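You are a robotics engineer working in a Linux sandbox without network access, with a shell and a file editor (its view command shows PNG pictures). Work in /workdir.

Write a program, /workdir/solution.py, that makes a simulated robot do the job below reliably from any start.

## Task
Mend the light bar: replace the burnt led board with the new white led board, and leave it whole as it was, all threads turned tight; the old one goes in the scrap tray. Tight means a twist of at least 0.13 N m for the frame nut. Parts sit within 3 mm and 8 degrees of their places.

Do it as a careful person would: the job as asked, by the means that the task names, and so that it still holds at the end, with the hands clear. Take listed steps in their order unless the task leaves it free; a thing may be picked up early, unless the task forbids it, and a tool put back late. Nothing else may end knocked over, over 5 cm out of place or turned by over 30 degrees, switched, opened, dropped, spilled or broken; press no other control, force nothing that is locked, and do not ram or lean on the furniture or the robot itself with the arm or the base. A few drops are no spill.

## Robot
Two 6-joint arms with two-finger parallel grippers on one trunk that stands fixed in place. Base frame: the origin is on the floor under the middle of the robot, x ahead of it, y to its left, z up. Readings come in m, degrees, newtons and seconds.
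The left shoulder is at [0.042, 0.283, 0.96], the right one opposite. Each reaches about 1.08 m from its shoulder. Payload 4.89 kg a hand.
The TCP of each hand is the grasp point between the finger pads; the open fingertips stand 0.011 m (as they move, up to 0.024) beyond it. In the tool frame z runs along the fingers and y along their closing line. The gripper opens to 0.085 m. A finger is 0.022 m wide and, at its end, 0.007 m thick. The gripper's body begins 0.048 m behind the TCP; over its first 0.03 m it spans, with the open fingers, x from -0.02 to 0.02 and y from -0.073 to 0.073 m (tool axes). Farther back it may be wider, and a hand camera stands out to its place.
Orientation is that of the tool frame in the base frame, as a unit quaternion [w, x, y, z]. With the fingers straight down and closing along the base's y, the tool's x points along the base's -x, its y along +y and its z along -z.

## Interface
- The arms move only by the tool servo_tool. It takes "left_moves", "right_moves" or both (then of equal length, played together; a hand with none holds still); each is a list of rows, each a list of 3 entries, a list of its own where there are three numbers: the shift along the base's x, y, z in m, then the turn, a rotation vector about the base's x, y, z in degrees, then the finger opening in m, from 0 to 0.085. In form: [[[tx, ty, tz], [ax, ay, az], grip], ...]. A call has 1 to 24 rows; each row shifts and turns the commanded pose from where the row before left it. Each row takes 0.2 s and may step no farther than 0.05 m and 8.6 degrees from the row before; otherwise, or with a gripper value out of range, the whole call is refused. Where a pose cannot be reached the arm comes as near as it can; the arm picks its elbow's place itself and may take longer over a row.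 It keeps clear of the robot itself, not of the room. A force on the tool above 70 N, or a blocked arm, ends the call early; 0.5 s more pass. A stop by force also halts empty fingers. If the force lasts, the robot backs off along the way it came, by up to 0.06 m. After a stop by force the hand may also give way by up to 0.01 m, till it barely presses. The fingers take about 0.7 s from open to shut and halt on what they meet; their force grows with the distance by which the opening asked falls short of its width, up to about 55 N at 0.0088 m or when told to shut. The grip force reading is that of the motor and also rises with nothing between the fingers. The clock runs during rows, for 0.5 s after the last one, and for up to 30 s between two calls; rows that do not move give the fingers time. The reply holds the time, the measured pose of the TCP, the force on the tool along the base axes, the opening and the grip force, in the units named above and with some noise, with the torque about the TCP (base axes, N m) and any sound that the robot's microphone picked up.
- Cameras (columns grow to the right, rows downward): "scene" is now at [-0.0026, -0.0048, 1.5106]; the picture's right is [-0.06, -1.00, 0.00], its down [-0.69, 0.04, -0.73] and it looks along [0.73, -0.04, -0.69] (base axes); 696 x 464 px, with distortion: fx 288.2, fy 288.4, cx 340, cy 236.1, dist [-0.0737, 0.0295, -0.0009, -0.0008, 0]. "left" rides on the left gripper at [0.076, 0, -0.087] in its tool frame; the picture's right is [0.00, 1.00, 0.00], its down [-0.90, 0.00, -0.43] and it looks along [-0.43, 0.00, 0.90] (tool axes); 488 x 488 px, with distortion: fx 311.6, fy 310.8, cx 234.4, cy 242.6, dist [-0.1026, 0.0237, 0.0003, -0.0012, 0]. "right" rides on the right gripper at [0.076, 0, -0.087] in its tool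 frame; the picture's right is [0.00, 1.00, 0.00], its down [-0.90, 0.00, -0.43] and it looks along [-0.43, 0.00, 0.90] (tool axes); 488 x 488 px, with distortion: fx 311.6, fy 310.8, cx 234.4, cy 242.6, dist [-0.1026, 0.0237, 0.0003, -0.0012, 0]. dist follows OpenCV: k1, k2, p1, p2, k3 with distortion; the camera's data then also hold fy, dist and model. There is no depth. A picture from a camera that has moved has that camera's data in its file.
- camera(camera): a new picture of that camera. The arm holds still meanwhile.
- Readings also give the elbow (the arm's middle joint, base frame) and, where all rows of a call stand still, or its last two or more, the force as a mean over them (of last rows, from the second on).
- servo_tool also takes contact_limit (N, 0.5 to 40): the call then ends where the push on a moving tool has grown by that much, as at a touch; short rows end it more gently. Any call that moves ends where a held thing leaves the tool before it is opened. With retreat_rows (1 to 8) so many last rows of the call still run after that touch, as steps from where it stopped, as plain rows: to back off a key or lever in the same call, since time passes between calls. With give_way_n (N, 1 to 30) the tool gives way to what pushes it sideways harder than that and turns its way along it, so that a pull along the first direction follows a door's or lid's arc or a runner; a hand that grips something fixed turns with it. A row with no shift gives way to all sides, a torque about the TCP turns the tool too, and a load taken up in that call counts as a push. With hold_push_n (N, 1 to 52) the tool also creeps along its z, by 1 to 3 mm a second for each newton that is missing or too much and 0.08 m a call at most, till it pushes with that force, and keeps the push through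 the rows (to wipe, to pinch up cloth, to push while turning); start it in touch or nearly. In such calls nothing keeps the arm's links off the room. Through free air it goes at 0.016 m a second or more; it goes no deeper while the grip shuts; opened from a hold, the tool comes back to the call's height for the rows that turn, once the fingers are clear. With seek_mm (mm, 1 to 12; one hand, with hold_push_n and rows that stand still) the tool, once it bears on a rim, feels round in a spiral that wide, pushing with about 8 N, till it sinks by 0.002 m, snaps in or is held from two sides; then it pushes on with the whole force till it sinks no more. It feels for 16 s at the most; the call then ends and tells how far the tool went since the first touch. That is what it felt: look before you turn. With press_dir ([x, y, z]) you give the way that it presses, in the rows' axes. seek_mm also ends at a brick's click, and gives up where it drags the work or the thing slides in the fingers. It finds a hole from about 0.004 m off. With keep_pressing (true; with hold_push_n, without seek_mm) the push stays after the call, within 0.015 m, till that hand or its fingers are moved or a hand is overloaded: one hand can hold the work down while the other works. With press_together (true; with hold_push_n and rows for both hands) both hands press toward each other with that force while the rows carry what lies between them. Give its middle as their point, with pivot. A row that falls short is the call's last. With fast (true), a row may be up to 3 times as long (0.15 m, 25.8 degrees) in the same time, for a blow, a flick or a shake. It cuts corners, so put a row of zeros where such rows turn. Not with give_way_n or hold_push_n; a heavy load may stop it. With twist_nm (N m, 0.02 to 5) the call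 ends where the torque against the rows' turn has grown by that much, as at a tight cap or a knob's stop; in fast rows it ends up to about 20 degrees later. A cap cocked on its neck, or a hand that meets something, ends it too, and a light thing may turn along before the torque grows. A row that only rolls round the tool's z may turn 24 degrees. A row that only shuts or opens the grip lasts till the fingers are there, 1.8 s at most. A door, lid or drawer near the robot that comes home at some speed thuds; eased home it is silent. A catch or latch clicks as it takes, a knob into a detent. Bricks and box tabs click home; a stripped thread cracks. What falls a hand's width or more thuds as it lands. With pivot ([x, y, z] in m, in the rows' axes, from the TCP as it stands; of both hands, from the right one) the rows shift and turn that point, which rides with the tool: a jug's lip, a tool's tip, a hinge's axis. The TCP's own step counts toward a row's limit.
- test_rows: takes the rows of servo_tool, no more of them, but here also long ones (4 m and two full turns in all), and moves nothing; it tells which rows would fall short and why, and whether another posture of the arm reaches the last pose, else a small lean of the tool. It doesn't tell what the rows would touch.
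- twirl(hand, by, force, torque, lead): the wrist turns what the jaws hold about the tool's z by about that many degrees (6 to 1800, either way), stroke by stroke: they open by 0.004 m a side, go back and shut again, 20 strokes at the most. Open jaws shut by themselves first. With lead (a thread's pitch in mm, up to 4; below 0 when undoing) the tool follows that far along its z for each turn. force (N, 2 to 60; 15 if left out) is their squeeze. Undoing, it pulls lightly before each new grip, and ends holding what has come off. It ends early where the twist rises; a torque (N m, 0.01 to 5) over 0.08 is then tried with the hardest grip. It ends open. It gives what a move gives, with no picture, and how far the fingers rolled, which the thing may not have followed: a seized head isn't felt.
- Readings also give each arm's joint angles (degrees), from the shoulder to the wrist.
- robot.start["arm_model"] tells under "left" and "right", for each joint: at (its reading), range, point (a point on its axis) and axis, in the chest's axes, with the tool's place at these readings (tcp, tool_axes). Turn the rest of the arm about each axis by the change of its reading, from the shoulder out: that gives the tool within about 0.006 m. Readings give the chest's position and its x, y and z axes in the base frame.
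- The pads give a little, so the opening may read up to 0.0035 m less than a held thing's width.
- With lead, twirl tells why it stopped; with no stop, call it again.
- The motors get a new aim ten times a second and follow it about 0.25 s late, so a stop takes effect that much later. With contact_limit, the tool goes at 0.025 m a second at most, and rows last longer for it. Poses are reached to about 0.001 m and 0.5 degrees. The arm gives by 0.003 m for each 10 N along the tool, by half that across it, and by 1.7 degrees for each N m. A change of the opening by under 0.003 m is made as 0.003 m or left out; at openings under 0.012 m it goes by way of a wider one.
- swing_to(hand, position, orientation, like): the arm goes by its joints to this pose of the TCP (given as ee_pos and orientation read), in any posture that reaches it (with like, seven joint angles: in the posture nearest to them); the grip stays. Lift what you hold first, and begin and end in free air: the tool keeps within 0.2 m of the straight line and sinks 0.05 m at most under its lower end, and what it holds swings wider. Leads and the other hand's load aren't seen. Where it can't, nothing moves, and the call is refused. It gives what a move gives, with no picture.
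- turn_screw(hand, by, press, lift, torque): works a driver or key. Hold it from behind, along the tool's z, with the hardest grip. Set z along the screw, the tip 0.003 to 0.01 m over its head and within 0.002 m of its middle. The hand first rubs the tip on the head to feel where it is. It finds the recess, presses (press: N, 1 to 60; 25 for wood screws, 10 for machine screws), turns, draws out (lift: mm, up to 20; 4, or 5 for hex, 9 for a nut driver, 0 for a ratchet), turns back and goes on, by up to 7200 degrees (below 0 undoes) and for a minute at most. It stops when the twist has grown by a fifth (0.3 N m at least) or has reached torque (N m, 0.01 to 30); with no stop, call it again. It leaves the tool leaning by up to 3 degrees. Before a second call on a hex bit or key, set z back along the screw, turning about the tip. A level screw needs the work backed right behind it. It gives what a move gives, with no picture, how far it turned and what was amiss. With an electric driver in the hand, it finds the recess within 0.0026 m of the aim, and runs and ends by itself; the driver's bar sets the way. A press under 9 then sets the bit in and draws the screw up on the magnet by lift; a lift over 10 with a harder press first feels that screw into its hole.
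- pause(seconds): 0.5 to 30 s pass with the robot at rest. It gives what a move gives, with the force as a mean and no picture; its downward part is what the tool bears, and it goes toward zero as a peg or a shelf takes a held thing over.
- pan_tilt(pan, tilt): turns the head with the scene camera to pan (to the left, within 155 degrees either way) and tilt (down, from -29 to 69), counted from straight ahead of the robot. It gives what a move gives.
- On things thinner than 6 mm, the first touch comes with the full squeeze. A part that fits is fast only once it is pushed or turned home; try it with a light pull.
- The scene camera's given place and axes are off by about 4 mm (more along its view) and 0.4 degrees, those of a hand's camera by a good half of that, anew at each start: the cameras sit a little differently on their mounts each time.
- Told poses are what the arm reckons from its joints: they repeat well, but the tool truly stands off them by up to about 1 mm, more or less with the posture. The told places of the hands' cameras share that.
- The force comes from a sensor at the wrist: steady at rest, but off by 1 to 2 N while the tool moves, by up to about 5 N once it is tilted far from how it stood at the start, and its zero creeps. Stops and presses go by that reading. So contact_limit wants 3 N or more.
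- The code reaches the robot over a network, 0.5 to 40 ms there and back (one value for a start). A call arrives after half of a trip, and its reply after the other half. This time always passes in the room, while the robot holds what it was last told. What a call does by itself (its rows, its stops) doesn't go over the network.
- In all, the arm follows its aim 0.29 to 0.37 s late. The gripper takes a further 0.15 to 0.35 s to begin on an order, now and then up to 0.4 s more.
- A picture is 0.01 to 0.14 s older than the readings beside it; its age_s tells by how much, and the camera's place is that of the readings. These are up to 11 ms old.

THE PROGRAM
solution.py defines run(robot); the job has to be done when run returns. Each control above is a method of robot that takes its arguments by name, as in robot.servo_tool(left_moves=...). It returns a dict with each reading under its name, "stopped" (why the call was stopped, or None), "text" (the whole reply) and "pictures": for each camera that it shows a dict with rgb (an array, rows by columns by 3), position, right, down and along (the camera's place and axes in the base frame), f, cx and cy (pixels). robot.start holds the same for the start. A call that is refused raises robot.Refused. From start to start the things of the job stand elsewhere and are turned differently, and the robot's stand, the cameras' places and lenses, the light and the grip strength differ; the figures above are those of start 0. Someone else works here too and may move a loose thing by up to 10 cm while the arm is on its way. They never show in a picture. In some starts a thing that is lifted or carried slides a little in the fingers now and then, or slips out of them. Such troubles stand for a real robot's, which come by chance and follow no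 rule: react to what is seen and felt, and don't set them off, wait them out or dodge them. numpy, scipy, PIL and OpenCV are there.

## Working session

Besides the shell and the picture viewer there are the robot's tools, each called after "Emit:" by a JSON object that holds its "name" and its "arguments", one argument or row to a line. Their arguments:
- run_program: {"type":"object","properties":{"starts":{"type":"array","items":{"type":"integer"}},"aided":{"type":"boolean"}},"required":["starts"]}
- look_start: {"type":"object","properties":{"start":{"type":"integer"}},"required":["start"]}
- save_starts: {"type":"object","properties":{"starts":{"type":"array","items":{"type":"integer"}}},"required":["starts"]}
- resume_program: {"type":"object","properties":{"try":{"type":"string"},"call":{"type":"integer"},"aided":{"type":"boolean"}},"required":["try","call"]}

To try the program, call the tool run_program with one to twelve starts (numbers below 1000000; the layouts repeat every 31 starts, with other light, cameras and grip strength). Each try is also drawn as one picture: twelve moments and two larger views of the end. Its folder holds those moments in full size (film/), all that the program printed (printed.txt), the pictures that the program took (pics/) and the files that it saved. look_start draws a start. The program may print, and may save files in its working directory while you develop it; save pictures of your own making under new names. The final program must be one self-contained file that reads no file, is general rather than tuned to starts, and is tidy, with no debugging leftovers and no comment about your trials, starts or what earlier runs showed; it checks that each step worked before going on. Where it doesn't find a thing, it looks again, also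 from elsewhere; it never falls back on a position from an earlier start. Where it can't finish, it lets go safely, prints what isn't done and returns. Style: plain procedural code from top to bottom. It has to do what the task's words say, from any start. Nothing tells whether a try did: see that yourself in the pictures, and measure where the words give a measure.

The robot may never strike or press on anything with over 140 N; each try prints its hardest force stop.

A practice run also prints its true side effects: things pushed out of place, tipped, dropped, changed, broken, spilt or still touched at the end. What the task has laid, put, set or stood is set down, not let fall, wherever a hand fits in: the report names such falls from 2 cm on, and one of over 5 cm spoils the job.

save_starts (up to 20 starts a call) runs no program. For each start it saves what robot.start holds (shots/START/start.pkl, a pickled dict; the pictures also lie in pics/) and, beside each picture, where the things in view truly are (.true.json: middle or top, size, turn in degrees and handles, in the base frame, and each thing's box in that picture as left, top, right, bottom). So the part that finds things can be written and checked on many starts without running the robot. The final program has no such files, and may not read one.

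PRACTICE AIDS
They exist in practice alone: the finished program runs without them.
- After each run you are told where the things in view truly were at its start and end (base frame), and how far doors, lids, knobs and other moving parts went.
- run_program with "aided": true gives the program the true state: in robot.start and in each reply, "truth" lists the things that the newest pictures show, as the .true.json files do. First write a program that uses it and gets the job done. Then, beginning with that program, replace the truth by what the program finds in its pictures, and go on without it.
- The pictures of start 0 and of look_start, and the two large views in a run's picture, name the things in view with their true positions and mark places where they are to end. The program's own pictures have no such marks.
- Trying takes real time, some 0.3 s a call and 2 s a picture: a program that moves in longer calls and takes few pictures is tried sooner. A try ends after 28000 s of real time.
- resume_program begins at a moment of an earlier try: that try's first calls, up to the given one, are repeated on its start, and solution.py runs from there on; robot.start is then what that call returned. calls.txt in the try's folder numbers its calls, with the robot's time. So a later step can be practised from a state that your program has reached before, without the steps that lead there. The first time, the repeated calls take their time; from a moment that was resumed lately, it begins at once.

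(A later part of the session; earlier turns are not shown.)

```bash
cd /workdir && sed -n 400,790p src/e_task.py; cat src/z_dev.py
```

```text
    STATE['view'] = hiding(STATE['view'], PARTS[name]['shape'], seen)
    corners = PARTS[name]['shape'][0][1]
    return np.linalg.norm(carry(seen, corners) - carry(believed, corners), axis=1).max()


def lift(hand, name):
    """Shuts the fingers on the part and raises it to carrying height. Tells whether it is held there."""
    arm = ARMS[hand]
    arm['held'] = name
    set_opening(hand, PARTS[name]['shut'])
    for _ in range(3):
        if not holding(hand):
            break
        height = over(name, in_hand(hand))[2, 3] - in_hand(hand)[2, 3]
        if move(hand, raised(arm['aim'], max(height, 0.003)), step=0.004, contact_limit=8):
            break
        slid = check_grip(hand)
        if slid is None:
            break
        if slid < 0.003:
            return True
    if holding(hand):
        lower(hand, STATE['places'][name])
    release(hand)
    return False


def release(hand):
    """Opens the fingers, draws the hand up and sees where the part is."""
    arm = ARMS[hand]
    name, pose = arm['held'], in_hand(hand)
    if not holding(hand):
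        dev('LOST', name)  #D
        pose = raised(pose, STATE['mat'] - lowest(name, pose))
    STATE['places'][name] = pose
    set_opening(hand, PARTS[name]['open'])
    arm['held'] = None
    rise(hand, 0.045)
    look(hand)
    return locate(name, pose)


def bring(hand, place):
    """Carries the held part until it hangs over the place. Tells whether it is seen to be there."""
    arm = ARMS[hand]
    pose = over(arm['held'], place)
    for _ in range(4):
        start = arm['aim'].copy()
        stopped = move(hand, pose @ arm['grip'], step=0.02, contact_limit=6)
        if not holding(hand):
            return False
        if stopped:
            dev('NOTE carry stopped')  #D
            pose = raised(pose, 0.008)
            move(hand, raised(line(arm['aim'], start, 0.008)[0], 0.008))
        slid = check_grip(hand)
        if slid is None:
            return False
        if slid < 0.003 and not stopped:
            return True
    return False


def lower(hand, pose, slow=0.012):
    """Lowers the held part, the last stretch slowly, until it bears. Returns how far it then is above the pose."""
    target = pose @ ARMS[hand]['grip']
    move(hand, raised(target, ARMS[hand]['aim'][2, 3] - target[2, 3]))
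    stopped = move(hand, raised(target, min(slow, ARMS[hand]['aim'][2, 3] - target[2, 3])), step=0.005, contact_limit=3.5)
    for _ in range(1 if stopped else 2):
        if holding(hand):
            move(hand, raised(target, -0.003), step=0.002, contact_limit=3.5)
        height = tool(hand)[2, 3] - target[2, 3]
        if height < 0.003:
            break
    dev('lowered', height * 1000, dev_diff(tool(hand), target))  #D
    return height


def lay_down(hand, place):
    """Sets the held part down at the place, or at another if that is taken. Tells whether it lies there."""
    name = ARMS[hand]['held']
    for last_try in (False, False, True):
        bring(hand, place)
        if not holding(hand) or lower(hand, place) < 0.008 or not holding(hand) or last_try:
            break
        move(hand, over(name, place) @ ARMS[hand]['grip'], step=0.01)
        place = shift(*free_place(name, place)[:2, 3] - place[:2, 3]) @ place
    seen = release(hand)
    return gap(seen, place) < 0.01 and abs(tilt(seen) - tilt(place)) < 25


def beside_bar(nut):
    """Where the fingers have room round a nut that lies close by the bar, closing along its side; else None."""
    x, y, z = (inverse(STATE['bar']) @ nut @ MIDDLE)[:3, 3]
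    if z > 0.025 or abs(x) > 0.14 or abs(y) > 0.062:
        return None
    if abs(x) - 0.107 > abs(y) - 0.035:
        return STATE['bar'] @ shift(np.sign(x) * max(abs(x), 0.12), y, z) @ turn(z=90 + 90 * np.sign(x))
    return STATE['bar'] @ shift(x, np.sign(y) * max(abs(y), 0.041 if abs(x) < 0.055 else 0.048), z) @ turn(z=-90)


def stand_up(name):
    """Sees to it that the nut stands free on its foot: takes a dropped one to a clear place and tips it up there."""
    width, ground = NUT_PART['width'], None
    for attempt in range(12):
        nut = STATE['places'][name]
        if tilt(nut) < 30 and beside_bar(nut) is None:
            return
        dev('NOTE stand up', name, tilt(nut), beside_bar(nut) is not None)  #D
        if ground is None:
            ground = free_place(name, STATE['bar'] @ shift(0.24, 0.1), PARTS['frame']['room'])
        lying = 30 < tilt(nut) < 150
        foot_side = np.degrees(np.arctan2(-nut[1, 2], -nut[0, 2])) if lying else 60
        if gap(nut, ground) < 0.04 and abs(foot_side - 60) < 25:
            hand, lean = 'left', tilt(nut) - 60 if lying else 30
            start = shift(*(nut @ HEAD)[:2, 3], STATE['mat'] + 0.011) @ turn(z=foot_side) @ pinch(width, lean)
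            end = level(ground, 130) @ pinch(width, -60)
        else:
            middle = beside_bar(nut)
            if middle is None:
                middle = level(nut @ MIDDLE, (foot_side + 90 * (attempt // 2 % 2) + 90) % 180 - 90)
            pairs = [(middle @ pinch(width, lean), level(ground, heading(middle) + spin) @ pinch(width, lean))
                     for spin in (60 - foot_side, 0) for lean in (0, 10, -10, 20, -20)]
            hand, (start, end) = easiest([(each, pair, pair) for pair in pairs for each in HANDS])
        grip = inverse(nut) @ start
        goal = end @ inverse(grip)
        if approach(hand, name, nut, grip) and lift(hand, name):
            lay_down(hand, raised(goal, STATE['mat'] - lowest(name, goal)))
    raise RuntimeError(f'the {name} could not be stood up')


# ---------------------------------------------------------------- the steps of the job

def make_ready(name):
    """Finds the new board. If it stands aslant, takes its raised end by the edges and lays it flat."""
    places, wedged = STATE['places'], 'wedged board'
    places[wedged] = search(name)
    for _ in range(6):
        board = places[name] = places[wedged] @ turn(z=180 * (places[wedged][2, 0] < 0))
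        if tilt(board) < 35:
            return
        place, options = free_place(name, STATE['bar'], PARTS['frame']['room']), []
        for lean in (50, 55, 60, 65, 70):
            for hand in HANDS:
                grip = shift(0.053, 0, 0.005) @ pinch(PARTS[wedged]['width'], -lean)
                above, goal = raised(backed(board @ grip, 0.045), 0.06), level(place, 105 * ARMS[hand]['side'])
                options.append((hand, [above, board @ grip, goal @ grip], (grip, above, goal)))
        hand, (grip, above, goal) = easiest(options)
        dev('NOTE lay flat', hand, board, posture(hand, board @ grip), posture(hand, goal @ grip))  #D
        park(hand)
        travel(hand, above, PARTS[wedged]['open'])
        if approach(hand, wedged, board, grip) and lift(hand, wedged):
            lay_down(hand, raised(goal, 0.005))
    raise RuntimeError(f'the {name} could not be laid flat')


def lay_aside(name):
    """Takes the part off the bar, or from wherever it has got to, and lays it on the mat."""
    STATE['places'].setdefault(name, seat(name))
    for _ in range(6):
        place = free_place(name, seat(name) @ shift(0.24 if name in ('frame', 'diffuser') else 0))
        hand = reach_for(name, place)
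        if lift(hand, name) and lay_down(hand, facing(hand, place) if name in NUTS else place):
            return
    raise RuntimeError(f'the {name} could not be laid aside')


def tray_floor():
    tray = STATE['places']['tray']
    return shift(*tray[:2, 3], STATE['mat'] + 0.004) @ turn(z=heading(tray) % 180)


def scrap(name):
    """Takes the part out of the bar and lays it in the tray."""
    places = STATE['places']
    places.setdefault(name, seat(name))
    search('tray')
    for _ in range(6):
        hand = reach_for(name, tray_floor())
        if not lift(hand, name):
            continue
        for _ in range(4):
            expected = places['tray']
            if bring(hand, tray_floor()) and gap(locate('tray', expected), expected) < 0.008:
                if lower(hand, tray_floor()) < 0.006:
                    break
            if not holding(hand):
                break
        else:
            lay_down(hand, free_place(name, tray_floor()))
            continue
        part = release(hand)
        locate('tray', places['tray'])
        if gap(part, tray_floor()) < 0.02 and tilt(part) < 8:
            return
    raise RuntimeError(f'the {name} could not be put in the tray')


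def seated(name):
    """Whether the part lies on its seat in the bar."""
    off = inverse(seat(name)) @ STATE['places'][name]
    ends = carry(off, [(-0.07, 0, 0), (0.07, 0, 0)])
    dev('   seated?', name, ends[:, 1:].ravel() * 1000, off[0, 3] * 1000, tilt(off))  #D
    return np.abs(ends[:, 1:]).max() < 0.0035 and abs(off[0, 3]) < 0.003


def put_on(name):
    """Takes the part up and seats it on the pins or studs of the bar."""
    part = PARTS[name]
    for _ in range(6):
        hand = reach_for(name, seat(name), part['under'])
        if not lift(hand, name):
            continue
        home = False
        for x, y in ((0, 0), (0, 0), (1.2, 0), (-1.2, 0), (0, 1), (0, -1), (2.4, 0), (-2.4, 0)):
            goal = seat(name) @ shift(x / 1000, y / 1000)
            home = bring(hand, goal) and lower(hand, goal, 0.02) < 0.004
            if home or not holding(hand):
                break
            move(hand, over(name, goal) @ ARMS[hand]['grip'], step=0.005)
        if holding(hand) and not home:
            lay_down(hand, free_place(name, STATE['places'][name]))
            continue
        release(hand)
        if measure_bar(STATE['view'], part['whole']) and seated(name):
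            return
        along, out = (inverse(STATE['bar']) @ STATE['places'][name])[:2, 3]
        if abs(along) < 0.21 and abs(out) < 0.075:
            lay_aside(name)
    raise RuntimeError(f'the {name} could not be seated')


def swing(hand, nut, start, end):
    """Poses that take the hand round the nut's axis, from one angle to another."""
    angles = np.linspace(start, end, int(abs(end - start) / 8.3) + 2)[1:]
    return [facing(hand, nut, angle) @ ARMS[hand]['grip'] for angle in angles]


def regrip(hand, nut, angle, opening):
    """Opens, swings round the nut's axis to the angle and shuts the fingers to that opening."""
    arm = ARMS[hand]
    now = heading(inverse(facing(hand, nut)) @ arm['aim'] @ inverse(arm['grip']))
    poses = [arm['aim'].copy()] + swing(hand, nut, now, angle)
    servo(hand, poses + poses[-1:], [NUT_PART['clear']] * len(poses) + [opening])


def comes_off(hand):
    """Tries the nut with a light pull."""
    start, idle = ARMS[hand]['aim'].copy(), felt(hand, 'wrist_force')
    for height in (0.0035, 0.0065):
        move(hand, raised(start, height))
        pull = idle - felt(hand, 'wrist_force')
        dev('pull', pull)  #D
        if pull > 1.8:
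            move(hand, start)
            return False
    return True


def unscrew(name):
    """Runs the nut off its stud and stands it on the mat."""
    place = free_place(name, seat(name))
    hand = reach_for(name, place)
    start = STATE['places'][name]
    for count in range(1, 50):
        nut = raised(start, min(0.0002 * count, 0.004))
        regrip(hand, nut, -45, 0.0 if count < 3 else NUT_PART['turn'])
        servo(hand, swing(hand, nut, -45, 45))
        if count >= 25 and count % 5 == 0 and comes_off(hand):
            break
    else:
        raise RuntimeError(f'the {name} does not come off')
    STATE['places'][name] = nut
    if not (lift(hand, name) and lay_down(hand, facing(hand, place))):
        lay_aside(name)


def start_nut(name):
    """Sets the nut on its stud and gives it a first quarter turn. Returns the hand, which still holds it."""
    for _ in range(6):
        hand = reach_for(name, seat(name))
        if not lift(hand, name):
            continue
        if bring(hand, facing(hand, seat(name))) and measure_bar(STATE['view'], BAR_WITH_FRAME):
            nut = raised(seat(name), 0.004)
            if lower(hand, facing(hand, nut, 45), 0.005) < 0.006 and holding(hand):
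                servo(hand, swing(hand, shift(*nut[:2, 3], in_hand(hand)[2, 3] - 0.0005), 45, -45))
                return hand
        if holding(hand):
            lay_down(hand, facing(hand, free_place(name, seat(name))))
        else:
            release(hand)
    raise RuntimeError(f'the {name} could not be set on its stud')


def tighten(hand, nut):
    """Gives the nut up to a quarter turn in small steps, with the hardest grip. Returns the greatest twist."""
    regrip(hand, nut, 45, NUT_PART['clear'])
    idle = felt(hand, 'wrist_torque')
    set_opening(hand, 0.0)
    twists, greatest = [0], 0
    for angle in range(41, -46, -4):
        servo(hand, [facing(hand, nut, angle) @ ARMS[hand]['grip']])
        twists.append(reading(hand, 'wrist_torque')[2] - idle)
        greatest = max(greatest, np.mean(twists[-2:]))
        if greatest > AIMED_TWIST:
            break
    dev('twists', idle, np.array(twists))  #D
    return greatest


def screw_on(name):
    """Starts the nut on its stud, runs it down and tightens it. One that binds early is taken off again."""
    for _ in range(4):
        hand = start_nut(name)
        start, twist = shift(*seat(name)[:2, 3], in_hand(hand)[2, 3]), 0
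        for count in range(1, 31):
            nut = raised(start, -min(0.0002 * count, 0.004))
            regrip(hand, nut, 45, NUT_PART['turn'])
            if holding(hand) and (count > 24 or servo(hand, swing(hand, nut, 45, -45), twist_nm=0.1)):
                twist = max(twist, tighten(hand, nut))
            if twist > AIMED_TWIST or not holding(hand):
                break
        dev('strokes', count, twist)  #D
        off = gap(release(hand), seat(name))
        dev('   nut off seat', off * 1000)  #D
        if twist > LEAST_TWIST and off < (0.005 if count >= 16 else 0.0025):
            return
        if off < 0.01:
            unscrew(name)
    raise RuntimeError(f'the {name} could not be tightened')


def prepare():
    """Finds the bar and fits the hands' cameras."""
    for hand in HANDS:
        park(hand)
    find_bar()
    for hand in reversed(HANDS):
        calibrate(hand)
    if not measure_bar(look_over(*STATE['bar'][:2, 3], 0.12), WHOLE_BAR, 5):
        raise RuntimeError('the light bar could not be measured')
    STATE['mat'] = STATE['bar'][2, 3]
    STATE['places'].update({name: seat(name) for name in NUTS})


def let_go():
    """Sets down whatever is still held and takes both hands clear."""
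    for hand, arm in ARMS.items():
        if holding(hand):
            move(hand, raised(arm['aim'], STATE['mat'] - 0.003 - lowest(arm['held'], in_hand(hand))),
                 step=0.003, contact_limit=3.5)
        set_opening(hand, min(reading(hand, 'opening') + 0.012, 0.085))
        arm['held'] = None
    for hand in sorted(HANDS, key=lambda hand: tool(hand)[2, 3]):
        park(hand)


STEPS = [(make_ready, 'white board'), (unscrew, 'left nut'), (unscrew, 'right nut'), (lay_aside, 'frame'),
         (lay_aside, 'diffuser'), (scrap, 'burnt board'), (put_on, 'white board'), (put_on, 'diffuser'),
         (put_on, 'frame'), (screw_on, 'left nut'), (screw_on, 'right nut')]


def run(robot):
    begin(robot)
    steps = list(STEPS)
    try:
        prepare()
        while steps:
            step, name = steps[0]
            dev('=====', step.__name__, name)  #D
            step(name)
            steps.pop(0)
        print('The light bar is mended.')
    except (RuntimeError, robot.Refused) as problem:
        print(f'Stopped because {problem}.')
        print('Not done:', ', '.join(f"{step.__name__.replace('_', ' ')} {name}" for step, name in steps))
    try:
        let_go()
    except (RuntimeError, robot.Refused) as problem:
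        print(f'The hands are not clear, because {problem}.')




import pickle
DEV = dict(log=[], truth={}, n=0)
def _f(a):
    if isinstance(a, np.ndarray) and a.shape == (4, 4): return f"[{a[0,3]:.4f} {a[1,3]:.4f} {a[2,3]:.4f} h{heading(a):.1f} t{tilt(a):.1f}]"
    if isinstance(a, np.ndarray): return '[' + ' '.join(f'{x:.2f}' for x in a.ravel()) + ']'
    if isinstance(a, (float, np.floating)): return f'{a:.2f}'
    return str(a)
def dev(*a):
    DEV['log'].append(f"#{DEV['n']} {STATE['reply'].get('time_s')} " + ' '.join(_f(x) for x in a))
def dev_diff(T, T0):
    D = inverse(T0) @ T
    return np.r_[D[:3, 3] * 1000, Rotation.from_matrix(D[:3, :3]).as_rotvec(degrees=True)]
def dev_servo(hand, rows, options):
    r = STATE['reply']; e = (tool(hand)[:3, 3] - ARMS[hand]['aim'][:3, 3]) * 1000
    snd = [l for l in r['text'].split('\n') if 'sound' in l.lower() or 'heard' in l.lower() or 'microph' in l.lower()]
    dev('      .', hand[0], len(rows), options or '', tool(hand)[:3, 3] * 1000, 'e', e if not r['stopped'] else '', 'op', r[hand + '_opening'] * 1000, 'F', reading(hand, 'wrist_force'), 'Tz', r[hand + '_wrist_torque'][2], 'el', r[hand + '_joint angles'][3], ('STOP ' + r['stopped'][:110]) if r['stopped'] else '', snd or '')
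def dev_shot(hand, shot):
    DEV['truth'] = shot.get('truth') or []
    DEV.setdefault('shots', {})[DEV['n']] = dict(hand=hand, tool=tool(hand), opening=float(reading(hand, 'opening')), mount=ARMS[hand]['mount'], gain=ARMS[hand]['gain'], truth=DEV['truth'], bar=STATE.get('bar'), held=ARMS[hand]['held'], grip=ARMS[hand].get('grip'), places=dict(STATE['places']))
def dev_truth(name, pose):
    key = {'bar': 'housing', 'left nut': 'nut', 'right nut': 'nut', 'tray': 'scrap tray', 'burnt board': 'burnt', 'white board': 'white led', 'frame': 'clamp frame'}.get(name, name)
    best = None
    for t in DEV['truth'] or []:
        if key in t['name'] and 'centre' in t:
            h = {'nut': .021, 'housing': .038, 'scrap tray': .026, 'clamp frame': .01, 'diffuser': .022}.get(key, .013)
            e = (carry(pose, [0, 0, h / 2]) - t['centre']) * 1000
            if best is None or np.linalg.norm(e) < best[0]: best = (np.linalg.norm(e), f"err {_f(e)} dyaw {(heading(pose)-t['yaw']+90)%180-90:.1f} tilt {t['tilt']}")
    return _f(pose) + ' ' + (best[1] if best else '')
class Counter:
    def __init__(s, r): s.r = r; s.start = r.start; s.Refused = r.Refused
    def __getattr__(s, k):
        f = getattr(s.r, k)
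        def g(**kw):
            DEV['n'] += 1
            return f(**kw)
        return g
_run = run
def run(robot):
    import traceback
    try: _run(Counter(robot))
    except Exception: print(traceback.format_exc()[-600:])
    open('log.txt', 'w').write('\n'.join(DEV['log']) + '\n')
    pickle.dump(DEV.get('shots'), open('shots.pkl', 'wb'))
```

```bash
cd /workdir && tail -5 solution.py
```

```text
    import traceback
    try: _run(Counter(robot))
    except Exception: print(traceback.format_exc()[-600:])
    open('log.txt', 'w').write('\n'.join(DEV['log']) + '\n')
    pickle.dump(DEV.get('shots'), open('shots.pkl', 'wb'))
```

Emit:
{"name": "run_program", "arguments": {
  "starts": [200,201,202,203,204,205,206,207,208,209,210,211],
  "aided": false
}}

```text
start 200: the program ran to its end; ended at 1248 s after 475 calls; force stops 0; side effects: none; picture: runs/031_start200/film.png
truly, at the start (base frame, m): white led board middle [0.682, -0.119, 0.769], turned 82.0 degrees; opal diffuser middle [0.82, 0.09, 0.791], turned -90.0 degrees; clamp frame middle [0.82, 0.09, 0.788], turned -90.0 degrees; frame nut middle [0.82, 0.176, 0.803], turned -90.0 degrees; frame nut middle [0.82, 0.004, 0.803], turned -90.0 degrees; lightbar scrap top [0.822, -0.165, 0.764], turned -90.0 degrees; scrap tray middle [0.822, -0.165, 0.773], turned -90.0 degrees; stylus middle [0.966, -0.3, 0.753], turned -78.0 degrees; light bar board middle [0.775, 0.09, 0.759], turned -90.0 degrees; light bar housing middle [0.82, 0.09, 0.779], turned -90.0 degrees; computer mouse middle [1.05, -0.185, 0.769], turned -84.0 degrees
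truly, at the end (base frame, m): opal diffuser middle [0.821, 0.091, 0.791], turned -90.0 degrees; clamp frame middle [0.821, 0.091, 0.788], turned -91.0 degrees; frame nut middle [0.821, 0.176, 0.803], turned 112.0 degrees; frame nut middle [0.819, 0.004, 0.803], turned 114.0 degrees; burnt led board middle [0.822, -0.165, 0.771], turned -90.0 degrees; lightbar scrap top [0.822, -0.165, 0.764], turned -90.0 degrees
truly, parts that move: near dimmer dial turns from -120 (shut) to 120 (open) degrees: 0 at the start, 0 to 0 on the way, 0 at the end; near light head turns from -20 (shut) to 30 (open) degrees: 0 at the start, 0 to 0 on the way, 0 at the end; near light switch turns from -12 (shut) to 12 (open) degrees: 12 at the start, 12 to 12 on the way, 12 at the end; touch panel turns from 21 (shut) to 50 (open) degrees: 20.7 at the start, 20.7 to 20.7 on the way, 20.7 at the end
The light bar is mended.

start 201: the program ran to its end; ended at 1263 s after 485 calls; force stops 0; side effects: none; picture: runs/031_start201/film.png
truly, at the start (base frame, m): white led board middle [0.767, -0.297, 0.771], turned -118.0 degrees; opal diffuser middle [0.87, 0.04, 0.791], turned -90.0 degrees; clamp frame middle [0.87, 0.04, 0.788], turned -90.0 degrees; frame nut middle [0.87, 0.126, 0.803], turned -90.0 degrees; frame nut middle [0.87, -0.046, 0.803], turned -90.0 degrees; lightbar scrap top [0.872, -0.215, 0.764], turned -90.0 degrees
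truly, at the end (base frame, m): opal diffuser middle [0.87, 0.041, 0.791], turned -91.0 degrees; clamp frame middle [0.87, 0.041, 0.788], turned -90.0 degrees; frame nut middle [0.87, 0.127, 0.803], turned 123.0 degrees; frame nut middle [0.869, -0.045, 0.803], turned 115.0 degrees; burnt led board middle [0.872, -0.214, 0.771], turned -90.0 degrees; lightbar scrap top [0.872, -0.215, 0.764], turned -90.0 degrees
truly, parts that move: near dimmer dial turns from -120 (shut) to 120 (open) degrees: 0 at the start, 0 to 0 on the way, 0 at the end; near light head turns from -20 (shut) to 30 (open) degrees: 0 at the start, 0 to 0 on the way, 0 at the end; near light switch turns from -12 (shut) to 12 (open) degrees: 12 at the start, 12 to 12 on the way, 12 at the end; touch panel turns from 21 (shut) to 50 (open) degrees: 20.7 at the start, 20.7 to 20.7 on the way, 20.7 at the end; right clamp knob turns from 0 (shut) to 120 (open) degrees: 0 at the start, 0 to 0 on the way, 0 at the end
The light bar is mended.

start 202: the program ran to its end; ended at 1249 s after 497 calls; force stops 0; side effects: none; picture: runs/031_start202/film.png
truly, at the start (base frame, m): white led board middle [0.714, -0.114, 0.773], turned 105.0 degrees; opal diffuser middle [0.82, 0.09, 0.791], turned -90.0 degrees; clamp frame middle [0.82, 0.09, 0.788], turned -90.0 degrees; frame nut middle [0.82, 0.176, 0.803], turned -90.0 degrees; frame nut middle [0.82, 0.004, 0.803], turned -90.0 degrees; lightbar scrap top [0.822, -0.165, 0.764], turned -90.0 degrees; scrap tray middle [0.822, -0.165, 0.773], turned -90.0 degrees; light bar board middle [0.775, 0.09, 0.759], turned -90.0 degrees; stylus middle [0.966, -0.3, 0.753], turned -78.0 degrees; light bar housing middle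 [0.82, 0.09, 0.779], turned -90.0 degrees
truly, at the end (base frame, m): opal diffuser middle [0.82, 0.088, 0.791], turned -90.0 degrees; clamp frame middle [0.819, 0.088, 0.788], turned -90.0 degrees; frame nut middle [0.82, 0.175, 0.803], turned 110.0 degrees; frame nut middle [0.819, 0.003, 0.803], turned -151.0 degrees; burnt led board middle [0.822, -0.165, 0.771], turned -90.0 degrees; lightbar scrap top [0.822, -0.165, 0.764], turned -90.0 degrees
truly, parts that move: near light head turns from -20 (shut) to 30 (open) degrees: 0 at the start, 0 to 0 on the way, 0 at the end; near light switch turns from -12 (shut) to 12 (open) degrees: 12 at the start, 12 to 12 on the way, 12 at the end; near dimmer dial turns from -120 (shut) to 120 (open) degrees: 0 at the start, 0 to 0 on the way, 0 at the end; touch panel turns from 21 (shut) to 50 (open) degrees: 20.7 at the start, 20.7 to 20.7 on the way, 20.7 at the end
The light bar is mended.

start 203: the program ran to its end; ended at 1226 s after 519 calls; force stops 0; side effects: none; picture: runs/031_start203/film.png
truly, at the start (base frame, m): white led board middle [0.726, -0.017, 0.774], turned 104.0 degrees; opal diffuser middle [0.82, 0.19, 0.791], turned -90.0 degrees; clamp frame middle [0.82, 0.19, 0.788], turned -90.0 degrees; frame nut middle [0.82, 0.276, 0.803], turned -90.0 degrees; frame nut middle [0.82, 0.104, 0.803], turned -90.0 degrees; lightbar scrap top [0.822, -0.065, 0.764], turned -90.0 degrees; scrap tray middle [0.822, -0.065, 0.773], turned -90.0 degrees; light bar board middle [0.775, 0.19, 0.759], turned -90.0 degrees; light bar housing middle [0.82, 0.19, 0.779], turned -90.0 degrees
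truly, at the end (base frame, m): opal diffuser middle [0.82, 0.189, 0.791], turned -91.0 degrees; clamp frame middle [0.819, 0.189, 0.788], turned -90.0 degrees; frame nut middle [0.821, 0.275, 0.803], turned 117.0 degrees; frame nut middle [0.819, 0.103, 0.803], turned 117.0 degrees; burnt led board middle [0.822, -0.066, 0.771], turned -90.0 degrees; lightbar scrap top [0.822, -0.065, 0.764], turned -90.0 degrees
truly, parts that move: near dimmer dial turns from -120 (shut) to 120 (open) degrees: 0 at the start, 0 to 0 on the way, 0 at the end; near light head turns from -20 (shut) to 30 (open) degrees: 0 at the start, 0 to 0 on the way, 0 at the end; near light switch turns from -12 (shut) to 12 (open) degrees: 12 at the start, 12 to 12 on the way, 12 at the end
The light bar is mended.

start 204: the program ran to its end; ended at 1196 s after 489 calls; force stops 0; side effects: none; picture: runs/031_start204/film.png
truly, at the start (base frame, m): white led board middle [0.687, -0.011, 0.767], turned 83.0 degrees; opal diffuser middle [0.82, 0.14, 0.791], turned -90.0 degrees; clamp frame middle [0.82, 0.14, 0.788], turned -90.0 degrees; frame nut middle [0.82, 0.226, 0.803], turned -90.0 degrees; frame nut middle [0.82, 0.054, 0.803], turned -90.0 degrees; lightbar scrap top [0.822, -0.115, 0.764], turned -90.0 degrees; scrap tray middle [0.822, -0.115, 0.773], turned -90.0 degrees; light bar board middle [0.775, 0.14, 0.759], turned -90.0 degrees
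truly, at the end (base frame, m): opal diffuser middle [0.819, 0.14, 0.791], turned -90.0 degrees; clamp frame middle [0.819, 0.14, 0.788], turned -91.0 degrees; frame nut middle [0.821, 0.225, 0.803], turned 115.0 degrees; frame nut middle [0.819, 0.053, 0.803], turned 112.0 degrees; burnt led board middle [0.822, -0.116, 0.771], turned -90.0 degrees; lightbar scrap top [0.822, -0.115, 0.764], turned -90.0 degrees
truly, parts that move: near light head turns from -20 (shut) to 30 (open) degrees: 0 at the start, 0 to 0 on the way, 0 at the end; near light switch turns from -12 (shut) to 12 (open) degrees: 12 at the start, 12 to 12 on the way, 12 at the end; near dimmer dial turns from -120 (shut) to 120 (open) degrees: 0 at the start, 0 to 0 on the way, 0 at the end
The light bar is mended.

start 205: the program ran to its end; ended at 1235 s after 486 calls; force stops 0; side effects: none; picture: runs/031_start205/film.png
truly, at the start (base frame, m): white led board middle [0.723, -0.31, 0.769], turned -104.0 degrees; opal diffuser middle [0.82, 0.04, 0.791], turned -90.0 degrees; clamp frame middle [0.82, 0.04, 0.788], turned -90.0 degrees; frame nut middle [0.82, 0.126, 0.803], turned -90.0 degrees; frame nut middle [0.82, -0.046, 0.803], turned -90.0 degrees; lightbar scrap top [0.822, -0.215, 0.764], turned -90.0 degrees; scrap tray middle [0.822, -0.215, 0.773], turned -90.0 degrees; stylus middle [0.966, -0.35, 0.753], turned -78.0 degrees; light bar board middle [0.775, 0.04, 0.759], turned -90.0 degrees; light bar housing middle [0.82, 0.04, 0.779], turned -90.0 degrees
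truly, at the end (base frame, m): opal diffuser middle [0.819, 0.038, 0.791], turned -90.0 degrees; clamp frame middle [0.819, 0.039, 0.788], turned -91.0 degrees; frame nut middle [0.82, 0.124, 0.803], turned 125.0 degrees; frame nut middle [0.819, -0.048, 0.803], turned 132.0 degrees; burnt led board middle [0.822, -0.215, 0.771], turned -90.0 degrees; lightbar scrap top [0.822, -0.215, 0.764], turned -90.0 degrees
truly, parts that move: near dimmer dial turns from -120 (shut) to 120 (open) degrees: 0 at the start, 0 to 0 on the way, 0 at the end; near light head turns from -20 (shut) to 30 (open) degrees: 0 at the start, 0 to 0 on the way, 0 at the end; near light switch turns from -12 (shut) to 12 (open) degrees: 12 at the start, 12 to 12 on the way, 12 at the end; touch panel turns from 21 (shut) to 50 (open) degrees: 20.7 at the start, 20.7 to 20.7 on the way, 20.7 at the end; right clamp knob turns from 0 (shut) to 120 (open) degrees: 0 at the start, 0 to 0 on the way, 0 at the end
The light bar is mended.

start 206: the program ran to its end; ended at 1311 s after 551 calls; force stops 0; side effects: none; picture: runs/031_start206/film.png
truly, at the start (base frame, m): white led board middle [0.679, -0.186, 0.767], turned 94.0 degrees; opal diffuser middle [0.82, 0.04, 0.791], turned -90.0 degrees; clamp frame middle [0.82, 0.04, 0.788], turned -90.0 degrees; frame nut middle [0.82, 0.126, 0.803], turned -90.0 degrees; frame nut middle [0.82, -0.046, 0.803], turned -90.0 degrees; lightbar scrap top [0.802, -0.233, 0.764], turned -91.0 degrees; scrap tray middle [0.802, -0.233, 0.773], turned -91.0 degrees; light bar board middle [0.775, 0.04, 0.759], turned -90.0 degrees
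truly, at the end (base frame, m): opal diffuser middle [0.82, 0.037, 0.791], turned -90.0 degrees; clamp frame middle [0.82, 0.037, 0.788], turned -90.0 degrees; frame nut middle [0.821, 0.123, 0.803], turned 106.0 degrees; frame nut middle [0.821, -0.049, 0.803], turned 110.0 degrees; burnt led board middle [0.801, -0.233, 0.771], turned -91.0 degrees; lightbar scrap top [0.802, -0.233, 0.764], turned -91.0 degrees
truly, parts that move: near dimmer dial turns from -120 (shut) to 120 (open) degrees: 0 at the start, 0 to 0 on the way, 0 at the end; near light head turns from -20 (shut) to 30 (open) degrees: 0 at the start, 0 to 0 on the way, 0 at the end; near light switch turns from -12 (shut) to 12 (open) degrees: 12 at the start, 12 to 12 on the way, 12 at the end; touch panel turns from 21 (shut) to 50 (open) degrees: 20.7 at the start, 20.7 to 20.7 on the way, 20.7 at the end
The light bar is mended.

start 207: the program ran to its end; ended at 1227 s after 487 calls; force stops 0; side effects: none; picture: runs/031_start207/film.png
truly, at the start (base frame, m): white led board middle [0.692, -0.232, 0.772], turned -107.0 degrees; opal diffuser middle [0.82, 0.04, 0.791], turned -90.0 degrees; clamp frame middle [0.82, 0.04, 0.788], turned -90.0 degrees; frame nut middle [0.82, 0.126, 0.803], turned -90.0 degrees; frame nut middle [0.82, -0.046, 0.803], turned -90.0 degrees; lightbar scrap top [0.822, -0.215, 0.764], turned -90.0 degrees; scrap tray middle [0.822, -0.215, 0.773], turned -90.0 degrees; mug middle [0.98, 0.45, 0.797], turned -30.0 degrees; sticky notes middle [0.97, 0.31, 0.755], turned -97.0 degrees; rechargeable battery middle [0.925, 0.535, 0.775], turned -90.0 degrees; rechargeable battery middle [0.925, 0.57, 0.775], turned -90.0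 degrees; light bar board middle [0.775, 0.04, 0.759], turned -90.0 degrees; light bar housing middle [0.82, 0.04, 0.779], turned -90.0 degrees; right spring contact middle [0.929, 0.644, 0.824], slid to -0.0 (shut 0.0, open 0.004)
truly, at the end (base frame, m): opal diffuser middle [0.819, 0.038, 0.791], turned -90.0 degrees; clamp frame middle [0.819, 0.038, 0.788], turned -90.0 degrees; frame nut middle [0.82, 0.125, 0.803], turned 118.0 degrees; frame nut middle [0.819, -0.047, 0.803], turned 123.0 degrees; burnt led board middle [0.821, -0.214, 0.771], turned -90.0 degrees; lightbar scrap top [0.822, -0.215, 0.764], turned -90.0 degrees
truly, parts that move: right spring contact slides from 0 (shut) to 4 (open) mm: -0 at the start, -0 to -0 on the way, -0 at the end; near light head turns from -20 (shut) to 30 (open) degrees: 0 at the start, 0 to 0 on the way, 0 at the end; near light switch turns from -12 (shut) to 12 (open) degrees: 12 at the start, 12 to 12 on the way, 12 at the end; near dimmer dial turns from -120 (shut) to 120 (open) degrees: 0 at the start, 0 to 0 on the way, 0 at the end; touch panel turns from 21 (shut) to 50 (open) degrees: 20.7 at the start, 20.7 to 20.7 on the way, 20.7 at the end
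The light bar is mended.

start 208: the program ran to its end; ended at 1262 s after 508 calls; force stops 0; side effects: none; picture: runs/031_start208/film.png
truly, at the start (base frame, m): white led board middle [0.634, -0.11, 0.769], turned 89.0 degrees; opal diffuser middle [0.77, 0.19, 0.791], turned -90.0 degrees; clamp frame middle [0.77, 0.19, 0.788], turned -90.0 degrees; frame nut middle [0.77, 0.276, 0.803], turned -90.0 degrees; frame nut middle [0.77, 0.104, 0.803], turned -90.0 degrees; lightbar scrap top [0.772, -0.065, 0.764], turned -90.0 degrees; scrap tray middle [0.772, -0.065, 0.773], turned -90.0 degrees; light bar board middle [0.725, 0.19, 0.759], turned -90.0 degrees; light bar housing middle [0.77, 0.19, 0.779], turned -90.0 degrees; light bar leaflet middle [0.926, 0.19, 0.883], turned -90.0 degrees
truly, at the end (base frame, m): opal diffuser middle [0.77, 0.189, 0.791], turned -90.0 degrees; clamp frame middle [0.771, 0.189, 0.788], turned -90.0 degrees; frame nut middle [0.771, 0.275, 0.803], turned 122.0 degrees; frame nut middle [0.77, 0.103, 0.803], turned 121.0 degrees; burnt led board middle [0.772, -0.065, 0.771], turned -90.0 degrees; lightbar scrap top [0.772, -0.065, 0.764], turned -90.0 degrees
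truly, parts that move: near dimmer dial turns from -120 (shut) to 120 (open) degrees: 0 at the start, 0 to 0 on the way, 0 at the end; near light head turns from -20 (shut) to 30 (open) degrees: 0 at the start, 0 to 0 on the way, 0 at the end; near light switch turns from -12 (shut) to 12 (open) degrees: 12 at the start, 12 to 12 on the way, 12 at the end
The light bar is mended.

start 209: the program ran to its end; ended at 1246 s after 478 calls; force stops 0; side effects: none; picture: runs/031_start209/film.png
truly, at the start (base frame, m): white led board middle [0.777, -0.116, 0.773], turned 104.0 degrees; opal diffuser middle [0.87, 0.09, 0.791], turned -90.0 degrees; clamp frame middle [0.87, 0.09, 0.788], turned -90.0 degrees; frame nut middle [0.87, 0.176, 0.803], turned -90.0 degrees; frame nut middle [0.87, 0.004, 0.803], turned -90.0 degrees; lightbar scrap top [0.872, -0.165, 0.764], turned -90.0 degrees; light bar board middle [0.825, 0.09, 0.759], turned -90.0 degrees; light bar housing middle [0.87, 0.09, 0.779], turned -90.0 degrees; scrap tray middle [0.872, -0.165, 0.773], turned -90.0 degrees
truly, at the end (base frame, m): opal diffuser middle [0.869, 0.088, 0.791], turned -90.0 degrees; clamp frame middle [0.869, 0.088, 0.788], turned -90.0 degrees; frame nut middle [0.871, 0.174, 0.803], turned 107.0 degrees; frame nut middle [0.869, 0.002, 0.803], turned 114.0 degrees; burnt led board middle [0.872, -0.166, 0.771], turned -90.0 degrees; lightbar scrap top [0.872, -0.165, 0.764], turned -90.0 degrees
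truly, parts that move: near light head turns from -20 (shut) to 30 (open) degrees: 0 at the start, 0 to 0 on the way, 0 at the end; near light switch turns from -12 (shut) to 12 (open) degrees: 12 at the start, 12 to 12 on the way, 12 at the end; near dimmer dial turns from -120 (shut) to 120 (open) degrees: 0 at the start, 0 to 0 on the way, 0 at the end; touch panel turns from 21 (shut) to 50 (open) degrees: 20.7 at the start, 20.7 to 20.7 on the way, 20.7 at the end
The light bar is mended.

start 210: the program ran to its end; ended at 1212 s after 478 calls; force stops 0; side effects: none; picture: runs/031_start210/film.png
truly, at the start (base frame, m): white led board middle [0.638, -0.215, 0.768], turned -89.0 degrees; opal diffuser middle [0.77, 0.14, 0.791], turned -90.0 degrees; clamp frame middle [0.77, 0.14, 0.788], turned -90.0 degrees; frame nut middle [0.77, 0.226, 0.803], turned -90.0 degrees; frame nut middle [0.77, 0.054, 0.803], turned -90.0 degrees; lightbar scrap top [0.761, -0.095, 0.764], turned 93.0 degrees; light bar board middle [0.725, 0.14, 0.759], turned -90.0 degrees; light bar housing middle [0.77, 0.14, 0.779], turned -90.0 degrees; scrap tray middle [0.761, -0.095, 0.773], turned 93.0 degrees; stylus middle [0.916, -0.25, 0.753], turned -78.0 degrees; light bar leaflet middle [0.926, 0.14, 0.883], turned -90.0 degrees
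truly, at the end (base frame, m): opal diffuser middle [0.771, 0.137, 0.791], turned -91.0 degrees; clamp frame middle [0.771, 0.137, 0.788], turned -90.0 degrees; frame nut middle [0.772, 0.224, 0.803], turned 115.0 degrees; frame nut middle [0.771, 0.052, 0.803], turned 116.0 degrees; burnt led board middle [0.761, -0.096, 0.771], turned -87.0 degrees; lightbar scrap top [0.761, -0.095, 0.764], turned 93.0 degrees
truly, parts that move: near light head turns from -20 (shut) to 30 (open) degrees: 0 at the start, 0 to 0 on the way, 0 at the end; near light switch turns from -12 (shut) to 12 (open) degrees: 12 at the start, 12 to 12 on the way, 12 at the end; near dimmer dial turns from -120 (shut) to 120 (open) degrees: 0 at the start, 0 to 0 on the way, 0 at the end; right clamp knob turns from 0 (shut) to 120 (open) degrees: 0 at the start, 0 to 0 on the way, 0 at the end
The light bar is mended.

start 211: the program ran to its end; ended at 1226 s after 477 calls; force stops 0; side effects: none; picture: runs/031_start211/film.png
truly, at the start (base frame, m): white led board middle [0.796, 0.009, 0.771], turned 77.0 degrees; opal diffuser middle [0.92, 0.19, 0.791], turned -90.0 degrees; clamp frame middle [0.92, 0.19, 0.788], turned -90.0 degrees; frame nut middle [0.92, 0.276, 0.803], turned -90.0 degrees; frame nut middle [0.92, 0.104, 0.803], turned -90.0 degrees; lightbar scrap top [0.922, -0.065, 0.764], turned -90.0 degrees; light bar board middle [0.875, 0.19, 0.759], turned -90.0 degrees; light bar housing middle [0.92, 0.19, 0.779], turned -90.0 degrees; light bar leaflet middle [1.076, 0.19, 0.883], turned -90.0 degrees
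truly, at the end (base frame, m): opal diffuser middle [0.921, 0.188, 0.791], turned -90.0 degrees; clamp frame middle [0.922, 0.187, 0.788], turned -91.0 degrees; frame nut middle [0.922, 0.274, 0.803], turned 123.0 degrees; frame nut middle [0.921, 0.102, 0.803], turned 105.0 degrees; burnt led board middle [0.921, -0.066, 0.771], turned -90.0 degrees; lightbar scrap top [0.922, -0.066, 0.764], turned -90.0 degrees
truly, parts that move: near dimmer dial turns from -120 (shut) to 120 (open) degrees: 0 at the start, 0 to 0 on the way, 0 at the end; near light head turns from -20 (shut) to 30 (open) degrees: 0 at the start, 0 to 0 on the way, 0 at the end; near light switch turns from -12 (shut) to 12 (open) degrees: 12 at the start, 12 to 12 on the way, 12 at the end
The light bar is mended.
```

```bash
cd /workdir && python3 ev.py 031 2>&1 | head -80; for s in runs/031_start*; do echo -n "$s: "; grep -h "strokes" $s/log.txt | awk '{printf "%s strokes twist %s | ", $4, $5}'; echo; done
```

```text
-- runs/031_start200
  [put_on frame] #318 784.0 STOP stopped in row 6 (left hand): the held thing left the tool; the commanded pose is now the measured one
  [put_on frame] #318 784.0 lowered 9.67 [-0.13 -0.45 -9.67 -0.12 0.14 -0.07]
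  [put_on frame] #318 784.0 LOST frame
  [put_on frame] #322 788.5 search frame
  [screw_on right nut] #409 1032.0 measure bar 0.58 0.94 [0.8210 0.0893 0.7593 h89.6 t0.0]
-- runs/031_start201
-- runs/031_start202
  [unscrew right nut] #170 484.3 pull 2.47
  [put_on frame] #324 774.1 search frame
-- runs/031_start203
  [put_on diffuser] #291 688.5 STOP stopped in row 6 (left hand): the held thing left the tool; the commanded pose is now the measured one
  [put_on diffuser] #291 688.5 LOST diffuser
  [put_on diffuser] #295 692.4 search diffuser
  [put_on diffuser] #295 692.4 measure bar 0.32 0.54 [0.8192 0.1894 0.7593 h90.2 t0.0]
  [put_on diffuser] #295 692.4 measure bar 0.39 0.60 [0.8217 0.1873 0.7593 h89.2 t0.0]
  [put_on frame] #354 798.3 slid [0.16 0.02 -3.64 0.02 -1.74 0.01]
  [screw_on left nut] #376 829.7 measure bar 0.64 0.94 [0.8202 0.1893 0.7587 h90.2 t0.0]
  [screw_on right nut] #452 1033.4 measure bar 0.61 0.96 [0.8199 0.1892 0.7586 h89.7 t0.0]
-- runs/031_start204
  [unscrew right nut] #170 480.2 pull 1.50
  [put_on frame] #309 720.9 LOST frame
  [put_on frame] #313 725.0 search frame
-- runs/031_start205
  [lay_aside frame] #205 553.6 slid [-0.00 0.12 -2.83 0.00 -1.68 -0.24]
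-- runs/031_start206
  [screw_on right nut] #404 982.6 search right nut
  [screw_on right nut] #404 982.6 NOTE stand up right nut 88.98 False
  [screw_on right nut] #426 1022.3 NOTE stand up right nut 89.60 False
  [screw_on right nut] #544 1300.3 twists -0.01 [0.00 0.04 0.02 0.12 0.28 0.19]
-- runs/031_start207
-- runs/031_start208
  [lay_aside frame] #203 545.7 slid [0.19 -0.00 -6.08 -0.01 -2.50 0.02]
  [scrap burnt board] #250 636.0 STOP stopped in row 9 (left hand): the held thing left the tool; the commanded pose is now the measured one
  [scrap burnt board] #250 636.0 LOST burnt board
  [scrap burnt board] #254 640.1 search burnt board
  [put_on diffuser] #308 736.7 STOP stopped in row 3 (left hand): the held thing left the tool; the commanded pose is now the measured one
  [put_on diffuser] #308 736.7 LOST diffuser
  [put_on diffuser] #312 740.6 search diffuser
  [put_on diffuser] #312 740.6 measure bar 0.49 0.57 [0.7705 0.1886 0.7590 h90.1 t0.0]
   ... 9
-- runs/031_start209
-- runs/031_start210
  [lay_aside frame] #203 546.6 slid [0.20 -0.01 -3.78 -0.02 -1.49 0.11]
-- runs/031_start211
  [scrap burnt board] #246 636.9 slid [0.04 -1.81 -0.77 0.38 -0.19 -0.09]
runs/031_start200: 22 strokes twist 0.27 | 22 strokes twist 0.24 | 
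runs/031_start201: 22 strokes twist 0.28 | 22 strokes twist 0.24 | 
runs/031_start202: 22 strokes twist 0.27 | 22 strokes twist 0.26 | 
runs/031_start203: 22 strokes twist 0.24 | 22 strokes twist 0.27 | 
runs/031_start204: 22 strokes twist 0.25 | 22 strokes twist 0.27 | 
runs/031_start205: 22 strokes twist 0.27 | 22 strokes twist 0.26 | 
runs/031_start206: 22 strokes twist 0.24 | 23 strokes twist 0.24 | 
runs/031_start207: 22 strokes twist 0.31 | 22 strokes twist 0.25 | 
runs/031_start208: 22 strokes twist 0.24 | 22 strokes twist 0.27 | 
runs/031_start209: 22 strokes twist 0.26 | 22 strokes twist 0.27 | 
runs/031_start210: 22 strokes twist 0.24 | 22 strokes twist 0.29 | 
runs/031_start211: 22 strokes twist 0.24 | 22 strokes twist 0.27 | 
```

View /workdir/runs/031_start202/film.png

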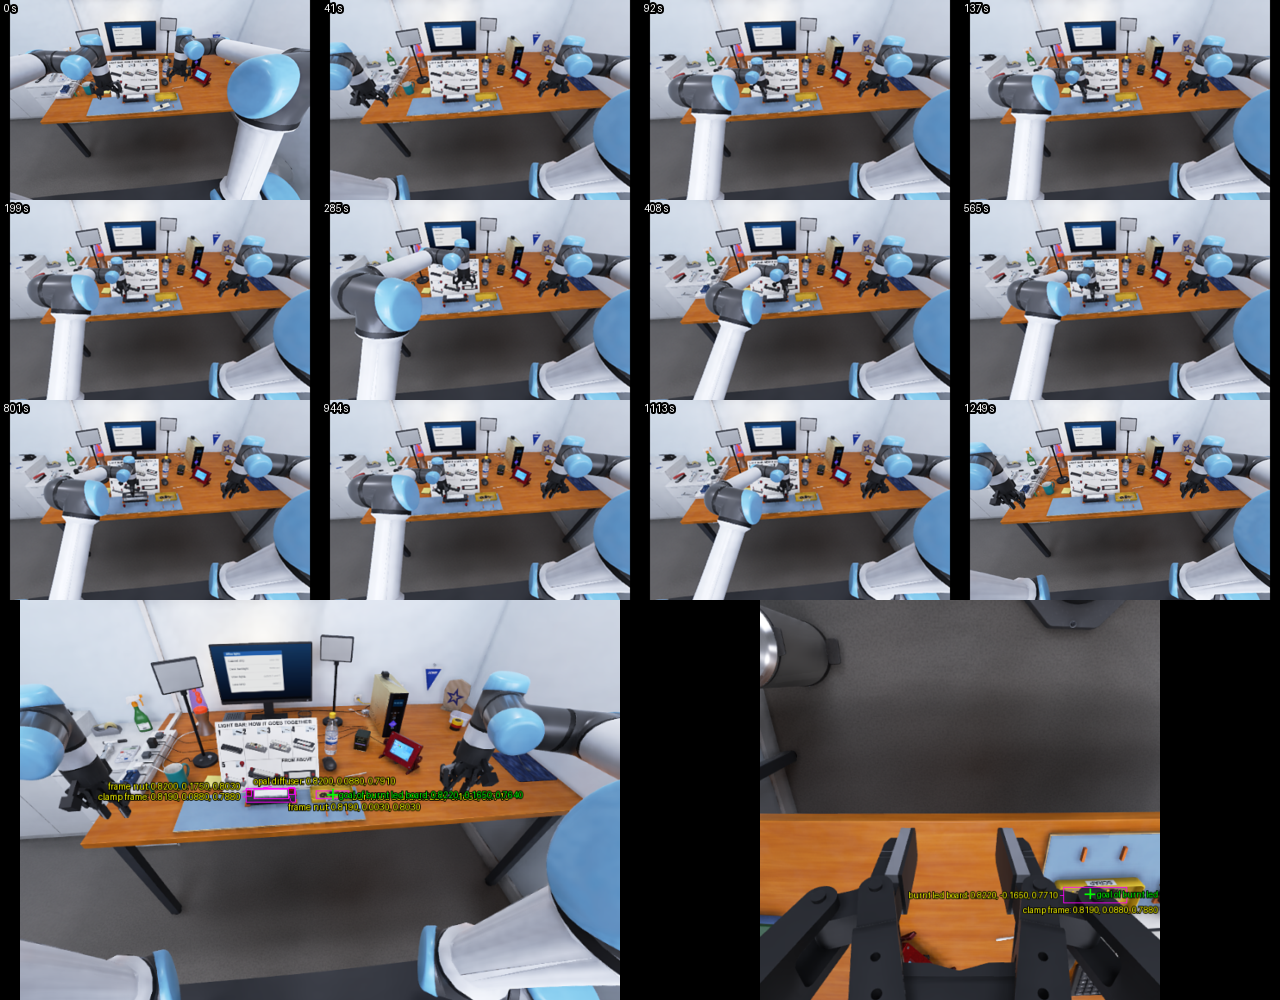

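```bash
cd /workdir && cat lg.sh; grep -n "pull\|twists\|strokes\|off seat\|=====" runs/031_start202/log.txt | cut -c1-220; echo; python3 ev.py 031 none 40 2>&1 | sed -n '/start208/,/start209/p' | cut -c1-200
```

```text
#!/bin/bash
# lg.sh TRY from to [n]: condensed log
awk -v a=$2 -v b=$3 '{k=substr($1,2)+0} k>=a && k<=b' runs/$1/log.txt | awk '!($3=="sight" && $(($4=="white"||$4=="burnt"||$5=="nut")?6:5)<0.6)' | grep -v '      \. .* e \[' | cut -d' ' -f1,3- | sed 's/  */ /g; s/STOP stopped in//' | cut -c1-135 | awk '{k=$1 $2} k!=p {print} {p=k}' | head -${4:-30}
13:#17 30.5 ===== make_ready white board
104:#21 45.0 ===== unscrew left nut
165:#87 258.7 pull 0.67
167:#91 262.7 pull 0.80
183:#105 280.9 ===== unscrew right nut
243:#170 484.3 pull 2.47
256:#188 529.2 pull 0.80
258:#192 533.2 pull 0.53
274:#206 551.5 ===== lay_aside frame
296:#228 591.4 ===== lay_aside diffuser
319:#250 633.2 ===== scrap burnt board
354:#273 680.9 ===== put_on white board
378:#295 720.6 ===== put_on diffuser
403:#318 766.7 ===== put_on frame
482:#343 811.4 ===== screw_on left nut
555:#415 1020.0 twists -0.03 [0.00 0.13 0.15 0.16 0.19 0.23 0.21 0.33]
556:#415 1020.0 strokes 22 0.27
561:#419 1024.2    nut off seat 0.59
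562:#419 1024.2 ===== screw_on right nut
634:#490 1237.4 twists -0.04 [0.00 0.15 0.16 0.23 0.22 0.25 0.27]
635:#490 1237.4 strokes 22 0.26
640:#494 1241.8    nut off seat 0.42

-- runs/031_start208
  [lay_aside frame] #203 545.7 slid [0.19 -0.00 -6.08 -0.01 -2.50 0.02]
  [scrap burnt board] #250 636.0 STOP stopped in row 9 (left hand): the held thing left the tool; the commanded pose is now the measured one
  [scrap burnt board] #250 636.0 LOST burnt board
  [scrap burnt board] #254 640.1 search burnt board
  [put_on diffuser] #308 736.7 STOP stopped in row 3 (left hand): the held thing left the tool; the commanded pose is now the measured one
  [put_on diffuser] #308 736.7 LOST diffuser
  [put_on diffuser] #312 740.6 search diffuser
  [put_on diffuser] #312 740.6 measure bar 0.49 0.57 [0.7705 0.1886 0.7590 h90.1 t0.0]
  [put_on diffuser] #312 740.6 measure bar 0.49 0.57 [0.7706 0.1886 0.7590 h90.2 t0.0]
   ... 9
-- runs/031_start209
```

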